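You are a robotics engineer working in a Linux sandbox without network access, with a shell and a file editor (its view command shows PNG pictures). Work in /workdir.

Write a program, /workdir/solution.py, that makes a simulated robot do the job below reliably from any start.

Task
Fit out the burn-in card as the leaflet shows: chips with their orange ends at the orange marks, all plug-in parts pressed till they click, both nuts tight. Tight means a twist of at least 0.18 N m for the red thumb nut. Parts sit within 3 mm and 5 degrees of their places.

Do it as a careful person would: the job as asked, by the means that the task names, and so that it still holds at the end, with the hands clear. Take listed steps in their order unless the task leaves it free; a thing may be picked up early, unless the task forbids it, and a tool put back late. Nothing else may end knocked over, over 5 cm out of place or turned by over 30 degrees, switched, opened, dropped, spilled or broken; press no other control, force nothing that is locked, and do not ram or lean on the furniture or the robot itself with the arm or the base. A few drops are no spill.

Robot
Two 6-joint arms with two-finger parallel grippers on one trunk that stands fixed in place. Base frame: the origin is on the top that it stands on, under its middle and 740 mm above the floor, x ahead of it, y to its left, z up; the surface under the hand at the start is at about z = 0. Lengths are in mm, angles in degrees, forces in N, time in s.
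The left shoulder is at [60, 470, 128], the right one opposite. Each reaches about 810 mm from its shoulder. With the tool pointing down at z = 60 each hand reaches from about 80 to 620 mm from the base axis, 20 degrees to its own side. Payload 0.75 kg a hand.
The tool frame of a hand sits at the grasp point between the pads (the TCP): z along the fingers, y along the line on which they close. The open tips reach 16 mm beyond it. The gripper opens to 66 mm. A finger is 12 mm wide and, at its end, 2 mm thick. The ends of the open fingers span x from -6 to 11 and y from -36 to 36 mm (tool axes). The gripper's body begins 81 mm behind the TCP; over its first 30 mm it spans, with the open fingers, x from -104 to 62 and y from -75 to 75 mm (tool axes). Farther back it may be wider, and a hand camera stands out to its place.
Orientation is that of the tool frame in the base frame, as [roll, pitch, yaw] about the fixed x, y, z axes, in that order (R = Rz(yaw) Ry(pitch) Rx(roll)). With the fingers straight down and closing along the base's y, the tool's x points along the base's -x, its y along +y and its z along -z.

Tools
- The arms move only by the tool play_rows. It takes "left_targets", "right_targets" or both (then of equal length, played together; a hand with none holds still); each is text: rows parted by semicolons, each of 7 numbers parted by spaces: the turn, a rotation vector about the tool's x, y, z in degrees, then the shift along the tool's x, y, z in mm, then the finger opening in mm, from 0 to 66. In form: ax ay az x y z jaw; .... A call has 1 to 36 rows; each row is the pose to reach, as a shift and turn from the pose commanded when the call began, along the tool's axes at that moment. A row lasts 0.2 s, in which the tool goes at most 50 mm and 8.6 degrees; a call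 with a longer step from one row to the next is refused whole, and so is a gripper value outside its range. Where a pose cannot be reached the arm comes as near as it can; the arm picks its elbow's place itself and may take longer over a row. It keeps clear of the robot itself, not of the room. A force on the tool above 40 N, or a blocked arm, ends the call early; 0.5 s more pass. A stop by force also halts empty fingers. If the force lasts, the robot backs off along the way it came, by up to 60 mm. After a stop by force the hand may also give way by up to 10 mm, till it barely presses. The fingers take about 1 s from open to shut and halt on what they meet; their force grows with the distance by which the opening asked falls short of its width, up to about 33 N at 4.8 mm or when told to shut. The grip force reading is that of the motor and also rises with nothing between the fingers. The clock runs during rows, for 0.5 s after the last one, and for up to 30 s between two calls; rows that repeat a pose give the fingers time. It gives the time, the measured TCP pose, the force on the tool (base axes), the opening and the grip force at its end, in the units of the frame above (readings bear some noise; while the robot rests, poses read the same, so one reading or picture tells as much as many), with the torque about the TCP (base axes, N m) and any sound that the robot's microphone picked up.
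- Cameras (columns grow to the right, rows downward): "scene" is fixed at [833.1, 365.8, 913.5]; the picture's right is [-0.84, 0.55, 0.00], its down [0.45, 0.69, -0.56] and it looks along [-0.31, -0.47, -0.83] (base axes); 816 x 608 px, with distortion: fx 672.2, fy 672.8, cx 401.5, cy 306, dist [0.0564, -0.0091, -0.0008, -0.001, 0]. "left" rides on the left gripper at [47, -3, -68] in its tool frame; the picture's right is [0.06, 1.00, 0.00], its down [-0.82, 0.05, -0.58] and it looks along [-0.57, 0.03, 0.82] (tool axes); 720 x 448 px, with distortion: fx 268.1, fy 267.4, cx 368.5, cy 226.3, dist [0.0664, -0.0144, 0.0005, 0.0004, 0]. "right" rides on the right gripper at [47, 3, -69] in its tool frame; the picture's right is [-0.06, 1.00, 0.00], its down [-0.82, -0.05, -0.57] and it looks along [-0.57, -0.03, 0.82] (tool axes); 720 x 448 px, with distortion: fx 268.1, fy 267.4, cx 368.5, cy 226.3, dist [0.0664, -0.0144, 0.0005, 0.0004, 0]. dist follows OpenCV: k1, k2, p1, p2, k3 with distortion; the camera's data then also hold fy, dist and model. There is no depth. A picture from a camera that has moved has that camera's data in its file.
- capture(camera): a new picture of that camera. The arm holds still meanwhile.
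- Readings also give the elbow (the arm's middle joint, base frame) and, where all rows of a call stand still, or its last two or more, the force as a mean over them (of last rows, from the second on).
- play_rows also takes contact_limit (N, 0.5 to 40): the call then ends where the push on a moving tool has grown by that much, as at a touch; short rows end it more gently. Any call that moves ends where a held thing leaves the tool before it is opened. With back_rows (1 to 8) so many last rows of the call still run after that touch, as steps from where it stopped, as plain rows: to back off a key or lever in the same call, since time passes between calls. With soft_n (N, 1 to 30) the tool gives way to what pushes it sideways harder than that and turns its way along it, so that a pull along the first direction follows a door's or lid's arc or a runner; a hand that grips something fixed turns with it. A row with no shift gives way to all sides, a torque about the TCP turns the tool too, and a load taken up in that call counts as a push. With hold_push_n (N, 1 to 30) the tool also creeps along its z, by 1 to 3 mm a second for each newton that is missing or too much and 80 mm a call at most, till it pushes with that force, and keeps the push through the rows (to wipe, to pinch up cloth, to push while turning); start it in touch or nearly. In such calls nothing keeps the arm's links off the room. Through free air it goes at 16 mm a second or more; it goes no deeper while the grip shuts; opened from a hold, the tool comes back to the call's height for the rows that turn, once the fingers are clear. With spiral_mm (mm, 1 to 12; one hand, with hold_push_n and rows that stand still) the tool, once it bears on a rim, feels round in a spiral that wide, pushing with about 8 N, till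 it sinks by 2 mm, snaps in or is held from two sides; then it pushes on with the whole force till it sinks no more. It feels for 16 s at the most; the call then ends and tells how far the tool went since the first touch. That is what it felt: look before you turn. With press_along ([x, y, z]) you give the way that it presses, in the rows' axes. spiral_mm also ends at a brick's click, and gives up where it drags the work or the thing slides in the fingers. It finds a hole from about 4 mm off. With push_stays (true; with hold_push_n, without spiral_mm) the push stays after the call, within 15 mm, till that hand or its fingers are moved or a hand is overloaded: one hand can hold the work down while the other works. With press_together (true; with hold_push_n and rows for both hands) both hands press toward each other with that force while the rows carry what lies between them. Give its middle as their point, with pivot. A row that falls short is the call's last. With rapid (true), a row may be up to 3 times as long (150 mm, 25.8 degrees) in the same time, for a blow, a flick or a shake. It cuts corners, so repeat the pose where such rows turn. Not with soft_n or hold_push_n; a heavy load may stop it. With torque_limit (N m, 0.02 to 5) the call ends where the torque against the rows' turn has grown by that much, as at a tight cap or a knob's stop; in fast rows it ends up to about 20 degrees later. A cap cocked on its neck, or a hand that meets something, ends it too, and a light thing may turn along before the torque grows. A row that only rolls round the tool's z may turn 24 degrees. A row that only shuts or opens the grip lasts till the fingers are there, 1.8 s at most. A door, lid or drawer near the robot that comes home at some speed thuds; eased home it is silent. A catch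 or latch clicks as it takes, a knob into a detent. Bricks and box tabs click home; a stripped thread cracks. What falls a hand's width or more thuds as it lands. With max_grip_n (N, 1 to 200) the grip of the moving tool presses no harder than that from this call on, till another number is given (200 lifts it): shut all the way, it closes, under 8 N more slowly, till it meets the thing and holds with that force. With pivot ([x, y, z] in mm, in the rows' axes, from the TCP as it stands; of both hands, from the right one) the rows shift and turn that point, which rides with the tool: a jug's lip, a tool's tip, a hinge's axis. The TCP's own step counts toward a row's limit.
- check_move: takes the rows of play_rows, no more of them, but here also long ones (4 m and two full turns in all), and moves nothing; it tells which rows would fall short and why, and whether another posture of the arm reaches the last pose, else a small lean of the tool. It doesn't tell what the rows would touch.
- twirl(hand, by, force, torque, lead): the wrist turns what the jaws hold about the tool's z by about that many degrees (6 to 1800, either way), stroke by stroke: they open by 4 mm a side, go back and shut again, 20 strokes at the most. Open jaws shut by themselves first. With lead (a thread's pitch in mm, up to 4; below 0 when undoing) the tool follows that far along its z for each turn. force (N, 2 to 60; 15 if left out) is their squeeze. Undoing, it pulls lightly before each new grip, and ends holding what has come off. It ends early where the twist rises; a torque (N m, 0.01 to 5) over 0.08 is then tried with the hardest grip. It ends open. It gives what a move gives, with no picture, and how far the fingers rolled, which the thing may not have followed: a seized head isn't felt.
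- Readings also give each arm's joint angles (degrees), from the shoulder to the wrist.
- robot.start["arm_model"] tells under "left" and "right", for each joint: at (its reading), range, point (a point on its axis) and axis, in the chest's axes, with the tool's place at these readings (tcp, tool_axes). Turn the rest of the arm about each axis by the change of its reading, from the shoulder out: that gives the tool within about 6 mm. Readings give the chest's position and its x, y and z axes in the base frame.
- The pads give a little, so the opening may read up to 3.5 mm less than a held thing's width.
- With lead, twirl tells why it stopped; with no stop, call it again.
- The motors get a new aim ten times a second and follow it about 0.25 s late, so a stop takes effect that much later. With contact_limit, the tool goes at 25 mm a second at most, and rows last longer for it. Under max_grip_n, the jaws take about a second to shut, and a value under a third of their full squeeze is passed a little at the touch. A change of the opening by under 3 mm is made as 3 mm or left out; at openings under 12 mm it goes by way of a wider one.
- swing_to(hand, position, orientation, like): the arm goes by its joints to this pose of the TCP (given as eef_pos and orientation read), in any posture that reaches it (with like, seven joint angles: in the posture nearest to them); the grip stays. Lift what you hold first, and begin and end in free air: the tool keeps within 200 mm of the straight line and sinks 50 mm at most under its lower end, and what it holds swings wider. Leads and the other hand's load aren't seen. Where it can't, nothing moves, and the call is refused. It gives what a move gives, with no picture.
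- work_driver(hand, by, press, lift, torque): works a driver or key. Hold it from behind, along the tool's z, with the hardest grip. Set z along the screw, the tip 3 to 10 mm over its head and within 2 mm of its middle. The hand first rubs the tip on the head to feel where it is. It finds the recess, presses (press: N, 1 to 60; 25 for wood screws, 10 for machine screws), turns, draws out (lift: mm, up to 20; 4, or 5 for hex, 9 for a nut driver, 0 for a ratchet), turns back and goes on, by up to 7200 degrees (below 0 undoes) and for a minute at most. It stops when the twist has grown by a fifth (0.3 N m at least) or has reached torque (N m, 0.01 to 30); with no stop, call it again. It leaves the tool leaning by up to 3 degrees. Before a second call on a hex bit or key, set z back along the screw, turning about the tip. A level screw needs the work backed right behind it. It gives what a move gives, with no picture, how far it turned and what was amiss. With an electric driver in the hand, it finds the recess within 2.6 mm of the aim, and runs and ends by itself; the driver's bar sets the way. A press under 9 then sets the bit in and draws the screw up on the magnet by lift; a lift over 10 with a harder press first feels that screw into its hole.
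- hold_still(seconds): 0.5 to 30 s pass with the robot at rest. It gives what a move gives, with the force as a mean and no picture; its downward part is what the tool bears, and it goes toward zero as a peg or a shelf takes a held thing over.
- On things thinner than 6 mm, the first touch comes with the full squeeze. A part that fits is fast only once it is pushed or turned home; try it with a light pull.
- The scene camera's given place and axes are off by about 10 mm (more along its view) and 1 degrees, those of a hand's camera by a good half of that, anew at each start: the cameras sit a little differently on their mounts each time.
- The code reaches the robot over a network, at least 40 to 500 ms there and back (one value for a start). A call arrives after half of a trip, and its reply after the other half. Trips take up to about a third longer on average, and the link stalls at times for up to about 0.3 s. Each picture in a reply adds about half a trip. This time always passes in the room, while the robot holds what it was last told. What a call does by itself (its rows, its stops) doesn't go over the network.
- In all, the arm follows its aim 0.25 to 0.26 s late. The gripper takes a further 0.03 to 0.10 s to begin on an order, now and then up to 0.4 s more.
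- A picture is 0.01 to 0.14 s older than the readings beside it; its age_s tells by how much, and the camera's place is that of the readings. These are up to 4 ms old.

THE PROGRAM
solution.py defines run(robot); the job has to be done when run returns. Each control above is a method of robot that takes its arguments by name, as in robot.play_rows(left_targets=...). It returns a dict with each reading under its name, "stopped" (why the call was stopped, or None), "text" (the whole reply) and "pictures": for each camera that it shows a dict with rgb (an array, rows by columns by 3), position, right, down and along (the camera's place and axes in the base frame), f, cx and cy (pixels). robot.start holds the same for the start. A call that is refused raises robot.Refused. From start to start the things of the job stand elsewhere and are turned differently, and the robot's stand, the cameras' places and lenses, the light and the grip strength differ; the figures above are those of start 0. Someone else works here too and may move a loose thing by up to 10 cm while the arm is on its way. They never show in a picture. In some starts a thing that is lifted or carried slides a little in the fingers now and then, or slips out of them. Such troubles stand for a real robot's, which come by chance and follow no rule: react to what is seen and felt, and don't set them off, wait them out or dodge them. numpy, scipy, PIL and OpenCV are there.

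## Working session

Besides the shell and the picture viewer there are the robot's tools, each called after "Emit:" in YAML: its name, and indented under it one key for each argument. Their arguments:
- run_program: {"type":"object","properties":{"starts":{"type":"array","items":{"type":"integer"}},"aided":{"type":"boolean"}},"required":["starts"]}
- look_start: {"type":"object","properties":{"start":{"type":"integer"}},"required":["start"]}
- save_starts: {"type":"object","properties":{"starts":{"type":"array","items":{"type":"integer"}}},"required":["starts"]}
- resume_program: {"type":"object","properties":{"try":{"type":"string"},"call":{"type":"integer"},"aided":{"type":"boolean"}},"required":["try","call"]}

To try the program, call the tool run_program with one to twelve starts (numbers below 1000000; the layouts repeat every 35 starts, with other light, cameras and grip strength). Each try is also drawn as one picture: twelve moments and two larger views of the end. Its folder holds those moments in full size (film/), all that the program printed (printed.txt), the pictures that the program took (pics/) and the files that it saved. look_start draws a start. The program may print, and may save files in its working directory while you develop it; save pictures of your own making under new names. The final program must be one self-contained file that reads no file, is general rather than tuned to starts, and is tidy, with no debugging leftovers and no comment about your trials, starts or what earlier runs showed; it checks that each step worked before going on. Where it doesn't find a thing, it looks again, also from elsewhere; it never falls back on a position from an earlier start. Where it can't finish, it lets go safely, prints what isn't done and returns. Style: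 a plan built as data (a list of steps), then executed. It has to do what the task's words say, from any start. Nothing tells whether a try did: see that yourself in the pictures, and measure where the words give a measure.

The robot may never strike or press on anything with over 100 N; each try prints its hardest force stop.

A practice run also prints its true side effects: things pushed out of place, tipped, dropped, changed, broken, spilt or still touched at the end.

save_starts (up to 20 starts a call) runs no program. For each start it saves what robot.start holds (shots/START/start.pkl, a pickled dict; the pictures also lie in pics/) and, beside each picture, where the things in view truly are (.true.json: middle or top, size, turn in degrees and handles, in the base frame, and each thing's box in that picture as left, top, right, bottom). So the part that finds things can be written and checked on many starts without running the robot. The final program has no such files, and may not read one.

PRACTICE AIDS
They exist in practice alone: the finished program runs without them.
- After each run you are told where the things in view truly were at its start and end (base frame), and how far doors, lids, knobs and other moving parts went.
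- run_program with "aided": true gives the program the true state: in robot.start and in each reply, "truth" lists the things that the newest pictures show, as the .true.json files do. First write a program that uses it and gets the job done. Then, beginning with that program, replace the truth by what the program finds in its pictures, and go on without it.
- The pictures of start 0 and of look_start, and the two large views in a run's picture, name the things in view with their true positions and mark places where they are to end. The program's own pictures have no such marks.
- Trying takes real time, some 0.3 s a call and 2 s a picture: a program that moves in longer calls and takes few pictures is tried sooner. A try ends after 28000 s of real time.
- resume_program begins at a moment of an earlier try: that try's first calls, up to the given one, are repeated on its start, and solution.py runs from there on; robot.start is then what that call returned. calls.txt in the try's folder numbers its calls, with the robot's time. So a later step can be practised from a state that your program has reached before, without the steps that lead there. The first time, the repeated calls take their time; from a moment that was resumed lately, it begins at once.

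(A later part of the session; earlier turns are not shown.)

```bash
cd /workdir; cat src/50_calibration.py src/55_space.py src/60_arm.py
```

```text
# ---------------------------------------------------------------- calibration


class Calibration:
    """How an arm and its camera truly stand: joint offsets, camera mount and base, six numbers each."""
    SPREAD = np.array([.01, 3, 3, 3, 3, 3, 6, 6, 6, .6, .6, .6, 25, 25, 5, .5, .5, 2])
    SCATTER = np.diag([.3, .3, .3, .06, .06, .06]) ** 2

    def __init__(self, shoulder, mount):
        self.shoulder, self.given_mount = shoulder, mount
        self.values = np.zeros(18)
        self.card_sights, self.finger_sights = [], []

    def base(self, values=None):
        return shift(self.shoulder) @ twist((self.values if values is None else values)[12:])

    def mount(self, values=None):
        return self.given_mount @ twist((self.values if values is None else values)[6:12])

    def frames(self, q):
        base = self.base()
        return [base @ pose for pose in joint_frames(np.zeros(3), q + self.values[:6])]

    def tool(self, q, values=None):
        values = self.values if values is None else values
        return self.base(values) @ forward(np.zeros(3), q + values[:6])

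    def joints(self, tool):
        return inverse(np.zeros(3), inv(self.base()) @ tool) - self.values[:6]

    @staticmethod
    def sight(view, fit, scatter):
        """A fit as seen from the camera, with the weights of its errors."""
        weights = np.linalg.inv(np.linalg.cholesky(np.linalg.inv(fit.information + 1e-4 * np.eye(6)) + scatter))
        return inv(view.pose) @ fit.pose, weights

    def add_card(self, q, view, fit, card):
        self.card_sights.append((q, card, *self.sight(view, fit, self.SCATTER)))
        self.solve()

    def add_fingers(self, view, fit):
        self.finger_sights.append(self.sight(view, fit, self.SCATTER))
        self.solve()

    def solve(self):
        cards = [np.array(column) for column in zip(*self.card_sights)]
        fingers = [np.array(column) for column in zip(*self.finger_sights)]

        def misfits(values):
            out = [values / self.SPREAD]
            if cards:
                q, card, seen, weights = cards
                out.append(weights @ offset(card, self.tool(q, values) @ self.mount(values) @ seen)[..., None])
            if fingers:
                seen, weights = fingers
                out.append(weights @ untwist(self.mount(values) @ seen)[..., None])
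            return np.concatenate([part.ravel() for part in out])

        self.values = least_squares(misfits, self.values, loss="soft_l1", f_scale=2., max_nfev=20).x


# ---------------------------------------------------------------- free space


class Space:
    """The table as a map of heights. A solid is the corners of a convex body; it fills all room below its top."""
    ORIGIN = np.array([-250., -950.])
    SHAPE = (1900, 1200)

    def __init__(self, solids, bases=()):
        self.solids, self.bases, self.maps = list(solids), list(bases), {}

    def heights(self, margin, bases):
        """Tenths of a millimetre, with every solid grown by the margin."""
        if (margin, bases) not in self.maps:
            layers = [(solid[:, 2].max() + up * margin, out * margin, solid)
                      for solid in self.solids + self.bases * bases for up, out in ((.5, 1.), (1., .6))]
            heights = np.full(self.SHAPE, 10 * margin, np.int16)
            for top, out, solid in sorted(layers, key=lambda layer: layer[0]):
                hull = cv2.convexHull(np.round((solid[:, :2] - self.ORIGIN) * 16).astype(np.int32))
                cv2.fillConvexPoly(heights, hull, round(10 * top), shift=4)
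                cv2.polylines(heights, [hull], True, round(10 * top), max(1, round(2 * out - 1)), shift=4)
            self.maps[margin, bases] = heights
        return self.maps[margin, bases]

    def above(self, points, margin, bases=True):
        """How high the lowest of each set of points lies over the solids grown by the margin."""
        cells = (points[..., :2] + (.5 - self.ORIGIN)).astype(np.int32)
        rows, columns = cells[..., 1].clip(0, self.SHAPE[0] - 1), cells[..., 0].clip(0, self.SHAPE[1] - 1)
        return (points[..., 2] - self.heights(margin, bases)[rows, columns] / 10).min(-1)

    def open_spots(self, low, high, room, count):
        """Flat places on the table or a tray, between two corners, that have most room around them."""
        heights = self.heights(0, True)
        flat = ((heights == 0) | (heights == 10 * TRAY_FLOOR)).astype(np.uint8)
        (left, top), (right, bottom) = (np.array([low, high]) - self.ORIGIN).astype(int)
        free, spots = cv2.distanceTransform(flat, cv2.DIST_L2, 3)[top:bottom, left:right].copy(), []
        while len(spots) < count and free.max() > room:
            column, row = cv2.minMaxLoc(free)[3]
            cv2.circle(free, (column, row), 75, 0, -1)
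            spots.append((*(self.ORIGIN + (column + left, row + top)), heights[row + top, column + left] / 10))
        return np.array(spots).reshape(-1, 3)

    def clearance(self, frames, fingers, margin):
        """The same for a whole arm. Its bulkier pieces keep a wider berth than the fingers' points."""
        return np.minimum.reduce([self.above(carry(frames[-1], fingers), margin),
                                  self.above(carry(frames[-1], HAND_BODY), margin + 5),
                                  self.above(link_points(frames), margin + 42, bases=False)])


# ---------------------------------------------------------------- moving an arm


class Mishap(Exception):
    """Something went wrong that a fresh look and another try may put right."""

    def __init__(self, reason, place=None):
        super().__init__(reason)
        self.place = place  # where a part has gone missing


def read_pose(reply, side):
    pose = shift(reply[f"{side}_eef_pos"])
    pose[:3, :3] = Rotation.from_euler("xyz", reply[f"{side}_orientation"], degrees=True).as_matrix()
    return pose


class Arm:
    """One arm. `q` is what its joints read and `aim` what they were last told; friction keeps the two apart."""
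    STIFFNESS = np.array([43, 265, 227, 10.4, 37, 10.4])  # N m per radian
    LAG = np.array([[-.15, -1.9, -1.2, -.3, -.4, -.35], [.15, -.15, -.1, .3, .4, .35]])  # falling, rising

    def __init__(self, robot, side):
        self.robot, self.side = robot, side
        self.signs = np.array([-1, 1, 1, -1, 1, -1] if side == "left" else [1] * 6)
        self.shoulder = np.add(robot.start["chest position"], robot.start["arm_model"][side]["point"][1])
        mount = inv(read_pose(robot.start, side)) @ View(robot.start["pictures"][side]).pose
        self.model = Calibration(self.shoulder, mount)
        self.lag, self.jaw, self.sounds = self.LAG.copy(), OPEN, []
        self.part = self.hold = self.held_width = None  # what the hand holds, its pose in the tool's frame, and its width
        self.read(robot.start)
        self.aim, self.aim_known = self.q + self.lag.mean(0), False

    @property
    def tool(self):
        return self.model.tool(self.q)

    def read(self, reply):
        coarse = np.delete(reply[f"{self.side}_joint angles"], 2) * self.signs
        self.q = joints_near(self.shoulder, coarse, read_pose(reply, self.side))
        self.width = reply[f"{self.side}_grip_width"]
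        self.force = np.array(reply.get(f"{self.side}_mean force", reply[f"{self.side}_ft_force"]))
        self.stopped, self.text = reply["stopped"], reply["text"]

    def lose_aim(self):
        self.aim, self.aim_known = self.q + self.lag.mean(0), False

    def regain_aim(self):
        """Rows count from the aim, so after a stop it is set outright. For free air only."""
        if not self.aim_known:
            aim = np.clip(self.aim, JOINT_LOW, JOINT_HIGH)
            pose = forward(self.shoulder, aim)
            self.read(self.robot.swing_to(
                hand=self.side, position=pose[:3, 3].tolist(), like=np.insert(aim * self.signs, 2, 0).tolist(),
                orientation=Rotation.from_matrix(pose[:3, :3]).as_euler("xyz", degrees=True).tolist()))
            self.aim, self.aim_known = aim, not self.stopped

    def play(self, aims, jaw=None, **options):
        """Plays one row for each aim. Tells whether they all ran."""
        self.jaw = self.jaw if jaw is None else float(np.clip(jaw, 0, OPEN))
        for first in range(0, len(aims), 36):
            chunk = np.array(aims[first:first + 36])
            moves = untwist(inv(forward(self.shoulder, self.aim)) @ forward(self.shoulder, chunk))
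            rows = ";".join(" ".join(f"{v:.3f}" for v in (*move[3:], *move[:3], self.jaw)) for move in moves)
            self.read(self.robot.play_rows(**{f"{self.side}_targets": rows}, **options))
            self.aim = chunk[-1]
            if self.stopped:
                self.lose_aim()
                return False
        return True

    def grip(self, jaw):
        self.play([self.aim], jaw)

    def paced(self, path, speed):
        """Rows along a path of joint angles, `speed` mm a row at most, starting and ending gently."""
        distance, angle = apart(forward(self.shoulder, path[:-1]), forward(self.shoulder, path[1:]))
        effort = np.maximum.reduce([distance / speed, angle / min(8, speed / 2), np.abs(np.diff(path, axis=0)).max(1) / 10])
        done = np.concatenate([[0], np.cumsum(effort)])
        count = int(np.ceil(done[-1] + 1))
        pace = np.minimum(1, (np.minimum(np.arange(count), np.arange(count)[::-1]) + 1) / 2)
        marks = np.cumsum(pace) / pace.sum() * done[-1]
        return np.column_stack([np.interp(marks, done, column) for column in path.T])

    def follow(self, path, speed=45., jaw=None):
        """Takes the joints along a path, each aim leading by the lag that friction causes."""
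        before, rows = self.q, self.paced(np.vstack([self.q, path]), speed)
        steps, lag, aims = np.diff(np.vstack([self.q, rows]), axis=0), self.aim - self.q, [self.aim]
        for row, step in zip(rows, steps):
            lag = np.where(np.abs(step) < .02, lag, np.where(step > 0, self.lag[1], self.lag[0]))
            aims.append(row + lag.clip(self.lag[0] - .5, self.lag[1] + .5))
        if not self.play(self.split(np.array(aims)), jaw):
            raise Mishap(f"the {self.side} arm was stopped: {self.stopped}")
        if np.abs(self.q - rows[-1]).max() > 4:
            self.lose_aim()
            raise Mishap(f"the {self.side} arm did not get where it was sent")
        return before, steps[-1]

    def split(self, aims):
        """The aims after the first one, with more put in where a row would be too long."""
        poses = forward(self.shoulder, aims)
        distance, angle = apart(poses[:-1], poses[1:])
        counts = np.ceil(np.maximum(distance / 49, angle / 8.4)).astype(int).clip(1)
        return np.vstack([np.linspace(a, b, n + 1)[1:] for a, b, n in zip(aims, aims[1:], counts)])

    def learn_lag(self, step):
        """Takes the lag that is left after a move through free air as the one to expect next."""
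        for joint in np.flatnonzero(np.abs(step) > .02):
            way = int(step[joint] > 0)
            seen = np.clip(self.aim[joint] - self.q[joint], self.LAG[way, joint] - 1, self.LAG[way, joint] + 1)
            self.lag[way, joint] += .6 * (seen - self.lag[way, joint])

    def line_to(self, tool):
        """The joints' path for a straight move of the tool."""
        start = self.tool
        path = self.model.joints(nudge(start, np.linspace(0, 1, 9)[1:, None] * offset(start, tool)))
        if not within_limits(path, -1.5).all():
            raise Mishap(f"the {self.side} arm cannot reach that far")
        return path

    def glide(self, tool, speed=12., jaw=None, free=True):
        _, step = self.follow(self.line_to(tool), speed, jaw)
        if free:
            self.learn_lag(step)

    def settle(self, tool, point=TIP, tolerance=.7, tries=5):
        """Creeps up on a pose in free air. Gives the error that is left at a point of the tool."""
        goal = self.line_to(tool)[-1]
        levers = np.linalg.norm(jacobian(self.shoulder, goal) * np.array([[1, 1, .4, 1.5, 1.5, 1]]).T, axis=0)
        for attempt in range(tries + 1):
            error = carry(tool, point) - carry(self.tool, point)
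            if attempt == tries or (np.linalg.norm(error * (1, 1, .4)) < tolerance and apart(tool, self.tool)[1] < .8):
                return error
            gap = goal - self.q
            step = np.where(np.abs(gap) * levers > .4 * tolerance, gap, 0)
            aim = np.where(step == 0, self.aim, goal + np.where(step > 0, self.lag[1], self.lag[0]))
            if not self.play(self.split(np.linspace(self.aim, aim, 3))):
                raise Mishap(f"the {self.side} arm was stopped: {self.stopped}")
            self.learn_lag(step)

    def press(self, tool, force, point):
        """Pushes a point of the tool down with about that force, on the vertical through a pose."""
        q = self.model.joints(shift(0, 0, (carry(self.tool, point) - carry(tool, point))[2]) @ tool)
        slopes, push = jacobian(self.shoulder, q), -force * Z
        torques = np.degrees(slopes[:3].T @ push) + slopes[3:].T @ np.cross(tool[:3, :3] @ point, push)
        aim = q + np.where(np.linalg.solve(slopes, -np.eye(6)[2]) > 0, self.lag[1], self.lag[0])
        aim += np.degrees(torques / 1000 / self.STIFFNESS)
        return self.play([*self.split(np.linspace(self.aim, aim, 4)), aim])

    def relax(self):
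        """Takes the push off the tool and leaves it where it is."""
        self.play(self.split(np.linspace(self.aim, self.q + self.lag.mean(0), 4)))

    def hand_points(self, jaw=None):
        if self.part:
            return np.vstack([finger_points(self.width), carry(self.hold, self.part.kind.rims.points)])
        jaw = self.width if jaw is None else jaw
        return finger_points(max(jaw, self.width), min(jaw, self.width))

    def travel(self, goal, space, jaw=None, margin=14):
        """Goes to joint angles, with the shoulder raised as far as it takes to pass over everything."""
        straight = np.linspace(self.q, goal, 41)
        lifts = np.arange(0, 80, 2.)
        raised = straight[:, None] - lifts[:, None] * np.eye(6)[1]
        free = space.clearance(self.model.frames(raised), self.hand_points(jaw), margin) > 0
        free &= (raised[..., 1] >= JOINT_LOW[1]) | (lifts == 0)
        if not free.any(1).all():
            raise Mishap(f"there is no clear way for the {self.side} arm")
        needed = lifts[free.argmax(1)]
        apart_by = np.abs(np.arange(41)[:, None] - np.arange(41)).clip(1) - 1
        lift = (needed - apart_by * np.abs(goal - self.q).max() / 60).max(1).clip(0)
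        lift = np.minimum(lift, np.where(free, lifts, 0).max(1))
        path = np.vstack([straight - lift[:, None] * np.eye(6)[1], goal])
        if not self.aim_known:
            self.follow(np.linspace(self.q, path[0] - np.eye(6)[1], 3), 20.)
            self.regain_aim()
        path = np.vstack([np.linspace(a, b, 4)[1:] for a, b in zip([self.q, *path], path)])
        self.learn_lag(self.follow(path, jaw=jaw)[1])

    def capture(self):
        """A picture from the hand's camera, at the pose that the calibration gives it."""
        return self.view_from(self.robot.capture(camera=self.side))

    def view_from(self, reply):
        view = View(reply["pictures"][self.side])
        self.q = joints_near(self.shoulder, self.q, view.pose @ inv(self.model.given_mount))
        view.q, view.opening = self.q, self.width
        self.place_view(view)
        return view

    def place_view(self, view):
        tool = self.model.tool(view.q)
        view.pose, view.free = tool @ self.model.mount(), np.ones_like(view.free)
        mask_fingers(view, tool, view.opening, 4 if self.model.finger_sights else 25)

    def viewpoints(self, target, distance, slants, space, margin):
        """Joint angles from which the camera sees the target past the fingers, and its lines of sight."""
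        slant, azimuth, roll = (v.ravel() for v in np.meshgrid(slants, np.arange(0, 360, 20), np.arange(0, 360, 30)))
        sights = shift(target) @ turn(2, azimuth) @ turn(1, 180 - slant) @ turn(2, roll)
        q = self.model.joints(sights @ shift(0, 0, -distance) @ inv(SIGHT))
        good = within_limits(q, 3) & (np.abs(q[:, 3]) < 80) & (q[:, 4] > 20)
        q, sights = q[good], sights[good]
        good = space.clearance(self.model.frames(q), self.hand_points(OPEN), margin) > 0
        return q[good], sights[good, :3, 2]
```

```bash
cd /workdir; cat src/65_room.py src/68_finding.py src/70_planner.py
```

```text
# ---------------------------------------------------------------- finding the card, the trays and the leaflet

LEAFLET_SIZE = (420., 298.)
LEAFLET_LEAN = shift(0, 0, 4) @ turn(1, -30)
TRAY_SIZES = ((300., 272.), (300., 282.))
TRAY_FLOOR, TRAY_RIM = 8., 11.
PLAN_CELL = 4.
PLAN = np.stack(np.meshgrid(np.arange(50, 850, PLAN_CELL), np.arange(-800, 800, PLAN_CELL)), -1)


def colour_lead(view, channel, rivals):
    """By what share one colour channel exceeds the stronger of its rivals."""
    return (view.smooth[..., channel] - view.smooth[..., rivals].max(-1)) / (view.smooth[..., channel] + 15)


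def from_above(view, values, z):
    """A picture of values as a plan of the table."""
    return view.sample(view.project(np.dstack([PLAN, np.full(PLAN.shape[:2], z)])), values.astype(np.float32))


def find_pattern(plan, patches, count, spacing):
    """The poses at which level patches (x, y, length, width, weight) best match a plan."""
    found, half = [], 70
    for yaw in range(-180, 180, 4):
        kernel = np.zeros((2 * half + 1,) * 2, np.float32)
        for x, y, length, width, weight in patches:
            corners = block(turn(2, yaw) @ shift(x, y, 0), (length, width, 0))[:, :2] / PLAN_CELL + half
            cv2.fillConvexPoly(kernel, cv2.convexHull(np.round(16 * corners).astype(np.int32)), weight, shift=4)
        score = cv2.filter2D(plan, -1, kernel, borderType=cv2.BORDER_CONSTANT)
        for _ in range(count):
            _, best, _, cell = cv2.minMaxLoc(score)
            cv2.circle(score, cell, int(spacing / PLAN_CELL), -1e9, -1)
            found.append((best, shift(*PLAN[cell[::-1]], 0) @ turn(2, yaw)))
    chosen = []
    for _, pose in sorted(found, key=lambda item: -item[0]):
        if len(chosen) < count and all(apart(pose, other)[0] > spacing for other in chosen):
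            chosen.append(pose)
    return chosen


def best_fit(views, model, starts, spread, radii, enough, **options):
    """Fits from one start after the other, till one is good enough."""
    best = None
    for start in starts:
        fit = fit_edges(views, model, start, spread, radii, **options)
        best = fit if best is None or fit.hits > best.hits else best
        if best.share >= enough and best.hits > 40:
            break
    return best


def steps_around(length, reach=(1, 1, 1)):
    """The steps to the neighbours in a grid, shortest first."""
    return length * np.array(sorted(itertools.product(*(range(-n, n + 1) for n in reach)), key=np.linalg.norm), float)


def level(pose, z=0.):
    return shift(pose[0, 3], pose[1, 3], z) @ turn(2, heading(pose[:3, 0]))


def find_card(view):
    """Fits the card in a picture of the whole table, or gives None."""
    greenness = np.clip(colour_lead(view, 1, [0]) / .12, 0, 1) * (colour_lead(view, 2, [1]) < .03) - .2
    patches = [(0, 0, 225, 304, -.5), (0, 0, *BOARD_SIZE, 1.)] + [(*socket[:4], -.5) for socket in SOCKETS.values()]
    roughs = find_pattern(from_above(view, greenness, BOARD_Z), patches, 4, 20)
    starts = [shift(step) @ rough @ turn(2, flip) for rough in roughs for step in steps_around(12, (2, 2, 0)) for flip in (0, 180)]
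    fit = best_fit([view], card_edges, starts, [20, 20, 20, 1, 1, 4], (10, 6, 4, 3, 2), .75)
    return fit if fit.share > .55 and fit.hits > 80 else None


def find_trays(view):
    """Pose and size of each tray."""
    trays = []
    blueness = np.clip(colour_lead(view, 2, [0]) / .2, 0, 1) - .5
    for rough in find_pattern(from_above(view, blueness, TRAY_RIM), [(0, 0, 350, 325, -3.), (0, 0, 300, 275, 1.)], 2, 280):
        options = []
        for size, yaw in itertools.product(TRAY_SIZES, (0, 90)):
            edges = Edges.join([e for _, _, e in rectangle(0, 0, TRAY_RIM, *size, [25] * 4, (-1, 0, 1))])
            fit = fit_edges([view], lambda eye: edges, rough @ turn(2, yaw), [20, 20, 2, .1, .1, 4], (12, 8, 4, 3, 2))
            options.append((fit.hits, level(fit.pose), size))
        hits, pose, size = max(options, key=lambda option: option[0])
        if hits > 25:
            trays.append((pose, size))
    return trays


def find_table(view, card):
    """The outline of the table top: that of the bare patches which lie around the card."""
    bare = cv2.morphologyEx((from_above(view, view.likeness("table"), 0) > 50).astype(np.uint8), cv2.MORPH_OPEN, np.ones((5, 5)))
    count, patches = cv2.connectedComponents(bare)
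    near = np.linalg.norm(PLAN - card[:2, 3], axis=-1) < 330
    points = PLAN[np.isin(patches, [k for k in range(1, count) if (patches[near] == k).any()])]
    return cv2.convexHull(points.astype(np.float32))


def leaflet_edges(_):
    """The sheet's rim, and that of its picture from above."""
    pieces = []
    for (left, right, low, high), count, tint in (((-210, 210, 0, 298), 16, (0, 0, 0)), ((52.5, 149, 11, 79), 8, (-.33,) * 3)):
        a, b, c, d = (0, left, low), (0, right, low), (0, right, high), (0, left, high)
        pieces += [Edges.line(*side, count, tint) for side in ((a, b, -Z), (b, c, Y), (c, d, Z), (d, a, -Y))]
    return Edges.join(pieces).moved(LEAFLET_LEAN)


def find_leaflet(view):
    """The pose of the leaflet's foot, found by the two dark green pictures on its bottom row, or None."""
    paleness = np.log(view.smooth.min(2) + 15) - np.clip(colour_lead(view, 1, [0]) / .2, 0, 1)
    paleness = cv2.GaussianBlur(paleness, (0, 0), 1.5)
    dark = [(0, y, z) for y in (62, 100, 139) for z in (18, 32)] + [(0, -138, 38), (0, -95, 25), (0, -65, 42)]
    pale = [(0, y, z) for y in (-185, -25, 25, 175) for z in (20, 65)] + [(0, -135, 14), (0, -65, 80)]
    best = []
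    for yaw in range(-24, 25, 4):
        x, y = (v.ravel() for v in np.meshgrid(np.arange(100, 400, 6), np.arange(-350, 350, 6)))
        poses = shift(np.column_stack([x, y, 0 * x])) @ turn(2, yaw)
        inked, blank = (np.sort(view.sample(view.project(carry(poses @ LEAFLET_LEAN, p)), paleness)) for p in (dark, pale))
        score = blank[:, :6].mean(1) - inked[:, -6:].mean(1)
        best += [(score[k], poses[k]) for k in np.argsort(-score)[:5]]
    starts = [pose for _, pose in sorted(best, key=lambda item: -item[0])]
    fit = best_fit([view], leaflet_edges, starts, [10, 10, 5, .6, .6, 4], (8, 5, 3, 2), .7)
    return level(fit.pose) if fit.hits > 40 else None


def leaflet_solids(foot):
    width, length = LEAFLET_SIZE
    return [block(foot @ LEAFLET_LEAN @ shift(0, 0, s), (6, width + 6, 12)) for s in np.arange(5, length + 5, 10)]


def tray_solids(pose, size):
    rims = [block(pose @ shift(outward * (np.array([*size, 0]) / 2 - 2.5) + TRAY_RIM / 2 * Z),
                  np.where(outward, 5, (*size, TRAY_RIM))) for outward in (X, -X, Y, -Y)]
    return rims + [block(pose @ shift(0, 0, TRAY_FLOOR / 2), (*size, TRAY_FLOOR))]


def card_solids(card):
    blocks = [(0, 0, *CARD_SIZE)] + [(x, y, 8, 8, STUD_TOP) for x, y in STUDS.values()]
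    blocks += [(x, y, length, width, BOARD_Z + height) for x, y, length, width, height in SOCKETS.values()]
    blocks += [(17, y, 28, 12, BOARD_Z + 10) for y in (-120, 120)]  # capacitors
    return [block(card @ shift(x, y, top / 2), (length, width, top)) for x, y, length, width, top in blocks]


# ---------------------------------------------------------------- finding and measuring parts


def match(view, kind, poses):
    """For each pose: how well the colours in and around the part's outline agree, and what share of it shows."""
    eyes = carry(inv(poses), [view.eye])[:, 0]
    rims = kind.rims.only(slice(None, None, 2))
    rim = kind.facing(eyes)[:, ::2].prod(-1) < 0
    across = unit(np.cross(rims.along, rims.points - eyes[:, None]))
    across *= np.sign((across * rims.outward).sum(-1, keepdims=True))
    width = 2.2 * np.maximum(1, np.linalg.norm(eyes, axis=1) / view.focal[0])[:, None, None]
    inner, outer = (view.project(carry(poses, rims.points + way * width * across)) for way in (-1, 1))
    shown = rim * view.sample(inner, view.free, nearest=True) * view.sample(outer, view.free, nearest=True)
    inside, outside = (view.sample(pixels, view.likeness(kind.colour)) / 100 for pixels in (inner, outer))
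    step = ramp(np.linalg.norm(view.sample(inner) - view.sample(outer), axis=-1), 10, 45)
    score = ((.5 * inside + .5 * (inside - outside).clip(0) * step + .2 * step) * shown).sum(1) / (1.2 * shown.sum(1) + 1e-6)
    for x, y, z, length, width, colour in kind.marks:
        pixels = view.project(carry(poses, block(shift(x, y, z), (.5 * length, .6 * width, 0))[::2]))
        marked = view.sample(pixels, view.likeness(colour)).mean(1) / 100
        score += .3 * (marked - .7) * (unit(eyes)[:, 2] > .3) - .1 * (unit(eyes)[:, 2] <= .3)
    return score, shown.sum(1) / rim.sum(1)


def shade_in(view, kind, pose):
    """The log of the brightness of the part's upper face against that of the ground around it."""
    solid = kind.solid(pose)
    top = solid[np.argsort(-solid[:, 2])[:kind.sides]]
    ring = pose[:3, 3] + carry(turn(2, np.arange(0, 360, 20)), [(min(kind.size[0], 40), 0, 0)])[:, 0]
    inside, around = (view.sample(view.project(points)).max(1) for points in ((top + top.mean(0)) / 2, ring))
    return np.log((np.median(inside) + 8) / (np.percentile(around, 65) + 8))


def agreement(views, kind, pose):
    """The match over all pictures that show the place, from 0 to about 1."""
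    scores, weights, shades = [], [], []
    for view in views:
        (score,), (shown,) = match(view, kind, pose[None])
        if shown > (.2 if kind is BAR else .55):
            scores.append(score)
            weights.append(shown * view.focal[0] / np.linalg.norm(view.eye - pose[:3, 3]))
            shades.append(0 if kind.shade is None else shade_in(view, kind, pose) - kind.shade)
    if not scores:
        return 0.
    return np.average(scores, weights=weights) - .6 * ramp(abs(np.median(shades)), .15 if kind.shade is None or kind.shade > -.5 else .5, 1.2)


def showing(views, point, most):
    """The pictures that show a point best."""
    views = [view for view in views if view.shows(point + 8 * CORNERS).mean() > .5]
    return sorted(views, key=lambda view: np.linalg.norm(view.eye - point) / view.focal[0])[:most]


def fit_part(views, kind, pose, spread, coarse=(6, 4, 2)):
    """Fits by colour first, which shadows do not disturb, and then by the edges themselves."""
    rough = fit_edges([view.tinted(kind.colour) for view in views], kind.silhouette, pose, spread, coarse, least=8.)
    return fit_edges(views, kind.edges, rough.pose, spread, (2.5, 2, 2), least=4., prior=pose)


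def seeds(view, colour, radius):
    """Points on the table at the middles of blobs of a colour, given how wide such a part is at least."""
    pixels = np.stack(np.meshgrid(*(np.arange(n) for n in view.free.shape[::-1])), -1)
    mask = view.likeness(colour) > 50
    mask = cv2.morphologyEx(mask.astype(np.uint8), cv2.MORPH_OPEN, np.ones((3, 3)))
    depth = cv2.distanceTransform(cv2.morphologyEx(mask, cv2.MORPH_CLOSE, np.ones((7, 7))) & view.free, cv2.DIST_L2, 5)
    depth = cv2.GaussianBlur(depth, (0, 0), 2)
    peaks = pixels[(depth >= cv2.dilate(depth, np.ones((13, 13)))) & (depth > 1.2)]
    if not len(peaks):
        return np.zeros((0, 3))
    points = view.at_height(peaks, 20)
    wide = depth[peaks[:, 1], peaks[:, 0]] * np.linalg.norm(points - view.eye, axis=1) / view.focal[0]
    return points[np.argsort(-wide)][(np.sort(wide)[::-1] > radius) & (np.sort(wide)[::-1] < 36)]


def guesses(view, kind, point, ground):
    """Poses in which a part may lie near a point. `ground` gives the tilts and heights that the place allows."""
    step = 30 if kind.sides > 4 else 5 if kind is BAR else 15
    ways = (turn(2, np.arange(0, 360 if kind.marks else 180, step))[:, None] @ kind.rests()).reshape(-1, 4, 4)
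    poses = np.vstack([kind.set_on(tilt @ ways, height) for tilt, height in ground(point, kind)])
    ray = point - view.eye
    poses[:, :2, 3] = view.eye[:2] + ray[:2] * (poses[:, 2:3, 3] - view.eye[2]) / ray[2]
    return poses


def identify(views, kind, point, ground):
    """The best pose for a part of this kind near a point, with its agreement."""
    views = showing(views, point, 4)
    if not views:
        return 0., None
    poses = guesses(views[0], kind, point, ground)
    for steps, kept in ((steps_around(6, (1, 1, 0)), 40), (steps_around(3, (1, 1, 0)), 40)):
        poses = (shift(steps)[:, None] @ poses).reshape(-1, 4, 4)
        scores = 0
        for view in views[:1 if len(poses) > 1000 else 3]:
            score, shown = match(view, kind, poses)
            scores = scores + np.where(shown > .5, score, .3)
        poses = poses[np.argsort(-scores)[:kept]]
    if agreement(views, kind, poses[0]) < .35:
        return 0., None
    starts = []
    for pose in poses:
        if len(starts) < 4 and all(apart(pose @ kind.lookalikes, other)[1].min() > 14 for other in starts):
            starts.append(pose)
    fits = [fit_part(views, kind, pose, [6, 6, 2, 3, 3, 12]) for pose in starts]
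    return max(((agreement(views, kind, fit.pose) * (.6 + .4 * min(1, fit.share / .7)), fit.pose) for fit in fits),
               key=lambda item: item[0])


def find_parts(views, wanted, ground, allowed):
    """Finds parts by kind, `wanted[kind]` of each at most, at points that `allowed` lets pass."""
    candidates = []
    for colour in dict.fromkeys(kind.colour for kind in wanted):
        kinds = [kind for kind in wanted if kind.colour == colour]
        tried = [(shift(0, 0, -99), 0)]
        for view in views:
            for point in seeds(view, "orange", 1.5) if colour == "chip" else seeds(view, colour, 4.5):
                ray = unit(point - view.eye)
                if not allowed(point) or any(np.linalg.norm(np.cross(pose[:3, 3] - point, ray)) < reach for pose, reach in tried):
                    continue
                tried.append((shift(point), 7))
                for kind in kinds:
                    starts = [point] if colour != "chip" else point + steps_around(13, (1, 1, 0))[1:5]
                    score, pose = max((identify(views, kind, start, ground) for start in starts), key=lambda item: item[0])
                    if score > .5:
                        candidates.append((score, kind, pose))
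                        tried.append((pose, (20 if score > .7 else 8)))
    found = []
    for score, kind, pose in sorted(candidates, key=lambda item: -item[0]):
        crowded = any(apart(pose, other.pose)[0] < .4 * (kind.size[:2].min() + other.kind.size[:2].min()) for other in found)
        if not crowded and sum(other.kind is kind for other in found) < wanted[kind]:
            found.append(Part(kind, pose))
    return found


def find_bar(views, allowed):
    """The best pose for the clamp bar, with its agreement."""
    shown = sum(from_above(view, view.free, 24) for view in views)
    drab = sum(from_above(view, view.likeness("drab") / 100 * view.free, 24) for view in views) / shown.clip(1e-3)
    plan = np.where(shown > .5, drab - .3, 0).astype(np.float32)
    options = [(0., None)]
    for rough in find_pattern(plan, [(0, 0, 290, 46, -.7), (0, 0, *BAR.size[:2], 1.)], 5, 15):
        if allowed(rough[:3, 3]):
            fit = fit_part(views, BAR, rough @ shift(0, 0, 21), [8, 8, 4, 1, 1, 3], (10, 6, 4, 2))
            options.append((agreement(views, BAR, fit.pose) * (.6 + .4 * min(1, fit.share / .7)), fit.pose))
    return max(options, key=lambda option: option[0])


def label_contrast(view, kind, pose):
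    """How sharply a picture shows the part's top (pixels a millimetre), and how much a label stands out on it."""
    length, width, ink = kind.label
    x, y = np.meshgrid(*(np.arange(1.5 - half, half - 1.4, .5) for half in kind.size[:2] / 2))
    points = carry(pose, np.dstack([x, y, np.full(x.shape, kind.size[2] / 2)]))
    inside, sight = (np.abs(x) < length / 2) & (np.abs(y) < width / 2), view.eye - points.mean((0, 1))
    if not view.shows(points)[inside].all():
        return 0., 0.
    inked = np.log(cv2.GaussianBlur(view.sample(view.project(points)), (0, 0), 1) + 20) @ np.float32(ink)
    strokes = cv2.morphologyEx(inked, cv2.MORPH_TOPHAT, np.ones((15, 3) if ink is GOLD else (3, 15)))[inside]
    return unit(sight) @ pose[:3, 2] * view.focal[0] / np.linalg.norm(sight), np.sqrt(np.mean(strokes ** 2))


# ---------------------------------------------------------------- choosing hands and grasps

HOVER = 42.  # how high over a part the hand stops to look
GAPE = 10.  # how much wider than a part the fingers open
REGRASP_COST = 1.
PAD = np.array([(x, 0, z) for z in range(-20, 17) for x in range(-16, 17)
                if -1.5 - .36 * (16.5 - z) < x < 8.3 + .2 * (16.5 - z)])


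def upward(pose):
    """That axis of a pose which points up most."""
    axis = np.abs(pose[2, :3]).argmax()
    return pose[:3, axis] * np.sign(pose[2, axis])


@dataclass
class Grasps:
    """Ways to hold a part: poses of the tool in the part's frame, the widths held, and how poor each hold is."""
    poses: np.ndarray
    widths: np.ndarray
    flaws: np.ndarray

    @staticmethod
    @functools.cache
    def of(kind):
        poses, widths, flaws = [], [], []
        for axis in kind.closings:
            across, along = np.delete(np.eye(3), axis, 0)
            face = kind.size * (1, np.tan(np.pi / kind.sides), 1) / 2 + 1e-6
            for way, angle, u, v in itertools.product((1, -1), range(0, 360, 15), (-3, 0, 3), (-3, 0, 2.5, 6)):
                closing = way * np.eye(3)[axis]
                pose = frame(np.cross(closing, along), closing, along, u * across + v * along) @ turn(1, angle) @ shift(-TIP)
                pad = carry(pose, PAD)
                pad = pad[(np.abs(pad) < face).all(1)]
                if len(pad) >= 35 and (np.abs(carry(pose, HAND_BODY)) > kind.size / 2 + 12).any(1).all():
                    poses.append(pose)
                    widths.append(kind.size[axis])
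                    flaws.append(.6 * (1 - ramp(len(pad), 35, 170)) + .04 * np.linalg.norm(pad.mean(0)[:2]))
        return Grasps(np.array(poses), np.array(widths), np.array(flaws))


def hold_costs(arm, space, poses, grasps, lean_cost, among=True):
    """How awkward each grasp is at each pose of a part; infinite where the arm cannot take it."""
    up = upward(poses[0])
    costs = np.full((len(poses), len(grasps.poses)), np.inf)
    closing, pointing = ((up @ poses[:, :3, :3]) @ grasps.poses[:, :3, axis].T for axis in (1, 2))
    for width in np.unique(grasps.widths):
        which, how = np.nonzero((np.abs(closing) < .2) & (pointing < -.45) & (grasps.widths == width) & among)
        tools = poses[which] @ grasps.poses[how]
        q, above = arm.model.joints(tools), arm.model.joints(shift(HOVER * up) @ tools)
        good = within_limits(q, 2) & within_limits(above, 2) & (np.abs(q - above).max(1) < 40)
        which, how, q, above = which[good], how[good], q[good], above[good]
        frames, fingers = arm.model.frames(q), finger_points(min(width + GAPE, OPEN), width)
        clear = np.minimum(space.clearance(frames, fingers, 2), space.clearance(arm.model.frames(above), fingers, 2)) > 0
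        cramped = space.clearance(frames, fingers, 5) < -3
        strain = (ramp(np.minimum(q[:, 2], above[:, 2]), 45, 20) ** 2 + ramp(np.minimum(q[:, 4], above[:, 4]), 30, 8)
                  + .5 * ramp(np.abs(q[:, 3]), 60, 150) + .2 * ramp(np.abs(q[:, 5]), 90, 170))
        lean = np.degrees(np.arccos(np.clip(-frames[-1][:, 2, 2], -1, 1)))
        costs[which, how] = np.where(clear, .4 * cramped + .6 * strain + lean_cost * (lean / 45) ** 2, np.inf)
    return costs + grasps.flaws / 2


def resting_poses(kind, spots):
    """The poses in which a part may be set down at each spot: upright, or lying if it is a slab."""
    rests = [np.eye(4)] + [turn(0, 90 * way) for way in (1, -1) if kind.size[1] < kind.size[2]]
    ways = (turn(2, np.arange(0, 360, 30))[:, None] @ rests).reshape(-1, 4, 4)
    return [shift(spot) @ kind.set_on(ways, 0) for spot in spots]


@dataclass
class Move:
    """One carry of a part: the grasp in its frame, and the pose that it is brought to."""
    arm: Arm
    grasp: np.ndarray
    width: float
    place: np.ndarray
    final: bool
    cost: float


def plan_move(arms, space, goal_space, part, goal, spots):
    """The first carry of the cheapest series that brings a part to its goal, or None."""
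    kind, grasps = part.kind, Grasps.of(part.kind)
    count = len(grasps.poses)

    def costs(where, poses, lean_cost, among=np.ones(2 * count, bool)):
        return np.hstack([hold_costs(arm, where, poses, grasps, lean_cost, among[k * count:][:count]) for k, arm in enumerate(arms)])

    def move(state, place, final, cost):
        twin = kind.equals[starts[:, state].argmin()]
        return Move(arms[state // count], twin @ grasps.poses[state % count], grasps.widths[state % count],
                    place @ inv(twin), final, cost)

    starts, ends = costs(space, part.pose @ kind.equals, .25), costs(goal_space, goal @ kind.equals, .6)
    first, last = starts.min(0), ends.min(0)
    state = (first + last).argmin()
    best = move(state, goal @ kind.equals[ends[:, state].argmin()], True, (first + last)[state])
    places = resting_poses(kind, spots)
    for regrasps, among in ((1, np.isfinite(first) | np.isfinite(last)), (3, np.ones(2 * count, bool))):
        if not places or best.cost <= first.min() + last.min() + min(regrasps, 2) * REGRASP_COST + .4:
            break
        table = np.vstack([costs(space, poses, .25, among) for poses in places]).astype(np.float32)
        onward = last
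        for _ in range(regrasps):
            onward = table + (table + np.minimum(last, onward.reshape(-1, 2 * count).min(0))).min(1, keepdims=True) + REGRASP_COST
        totals = first + onward
        place, state = np.unravel_index(totals.argmin(), totals.shape)
        if totals[place, state] < best.cost:
            best = move(state, np.vstack(places)[place], False, totals[place, state])
    return best if np.isfinite(best.cost) else None
```

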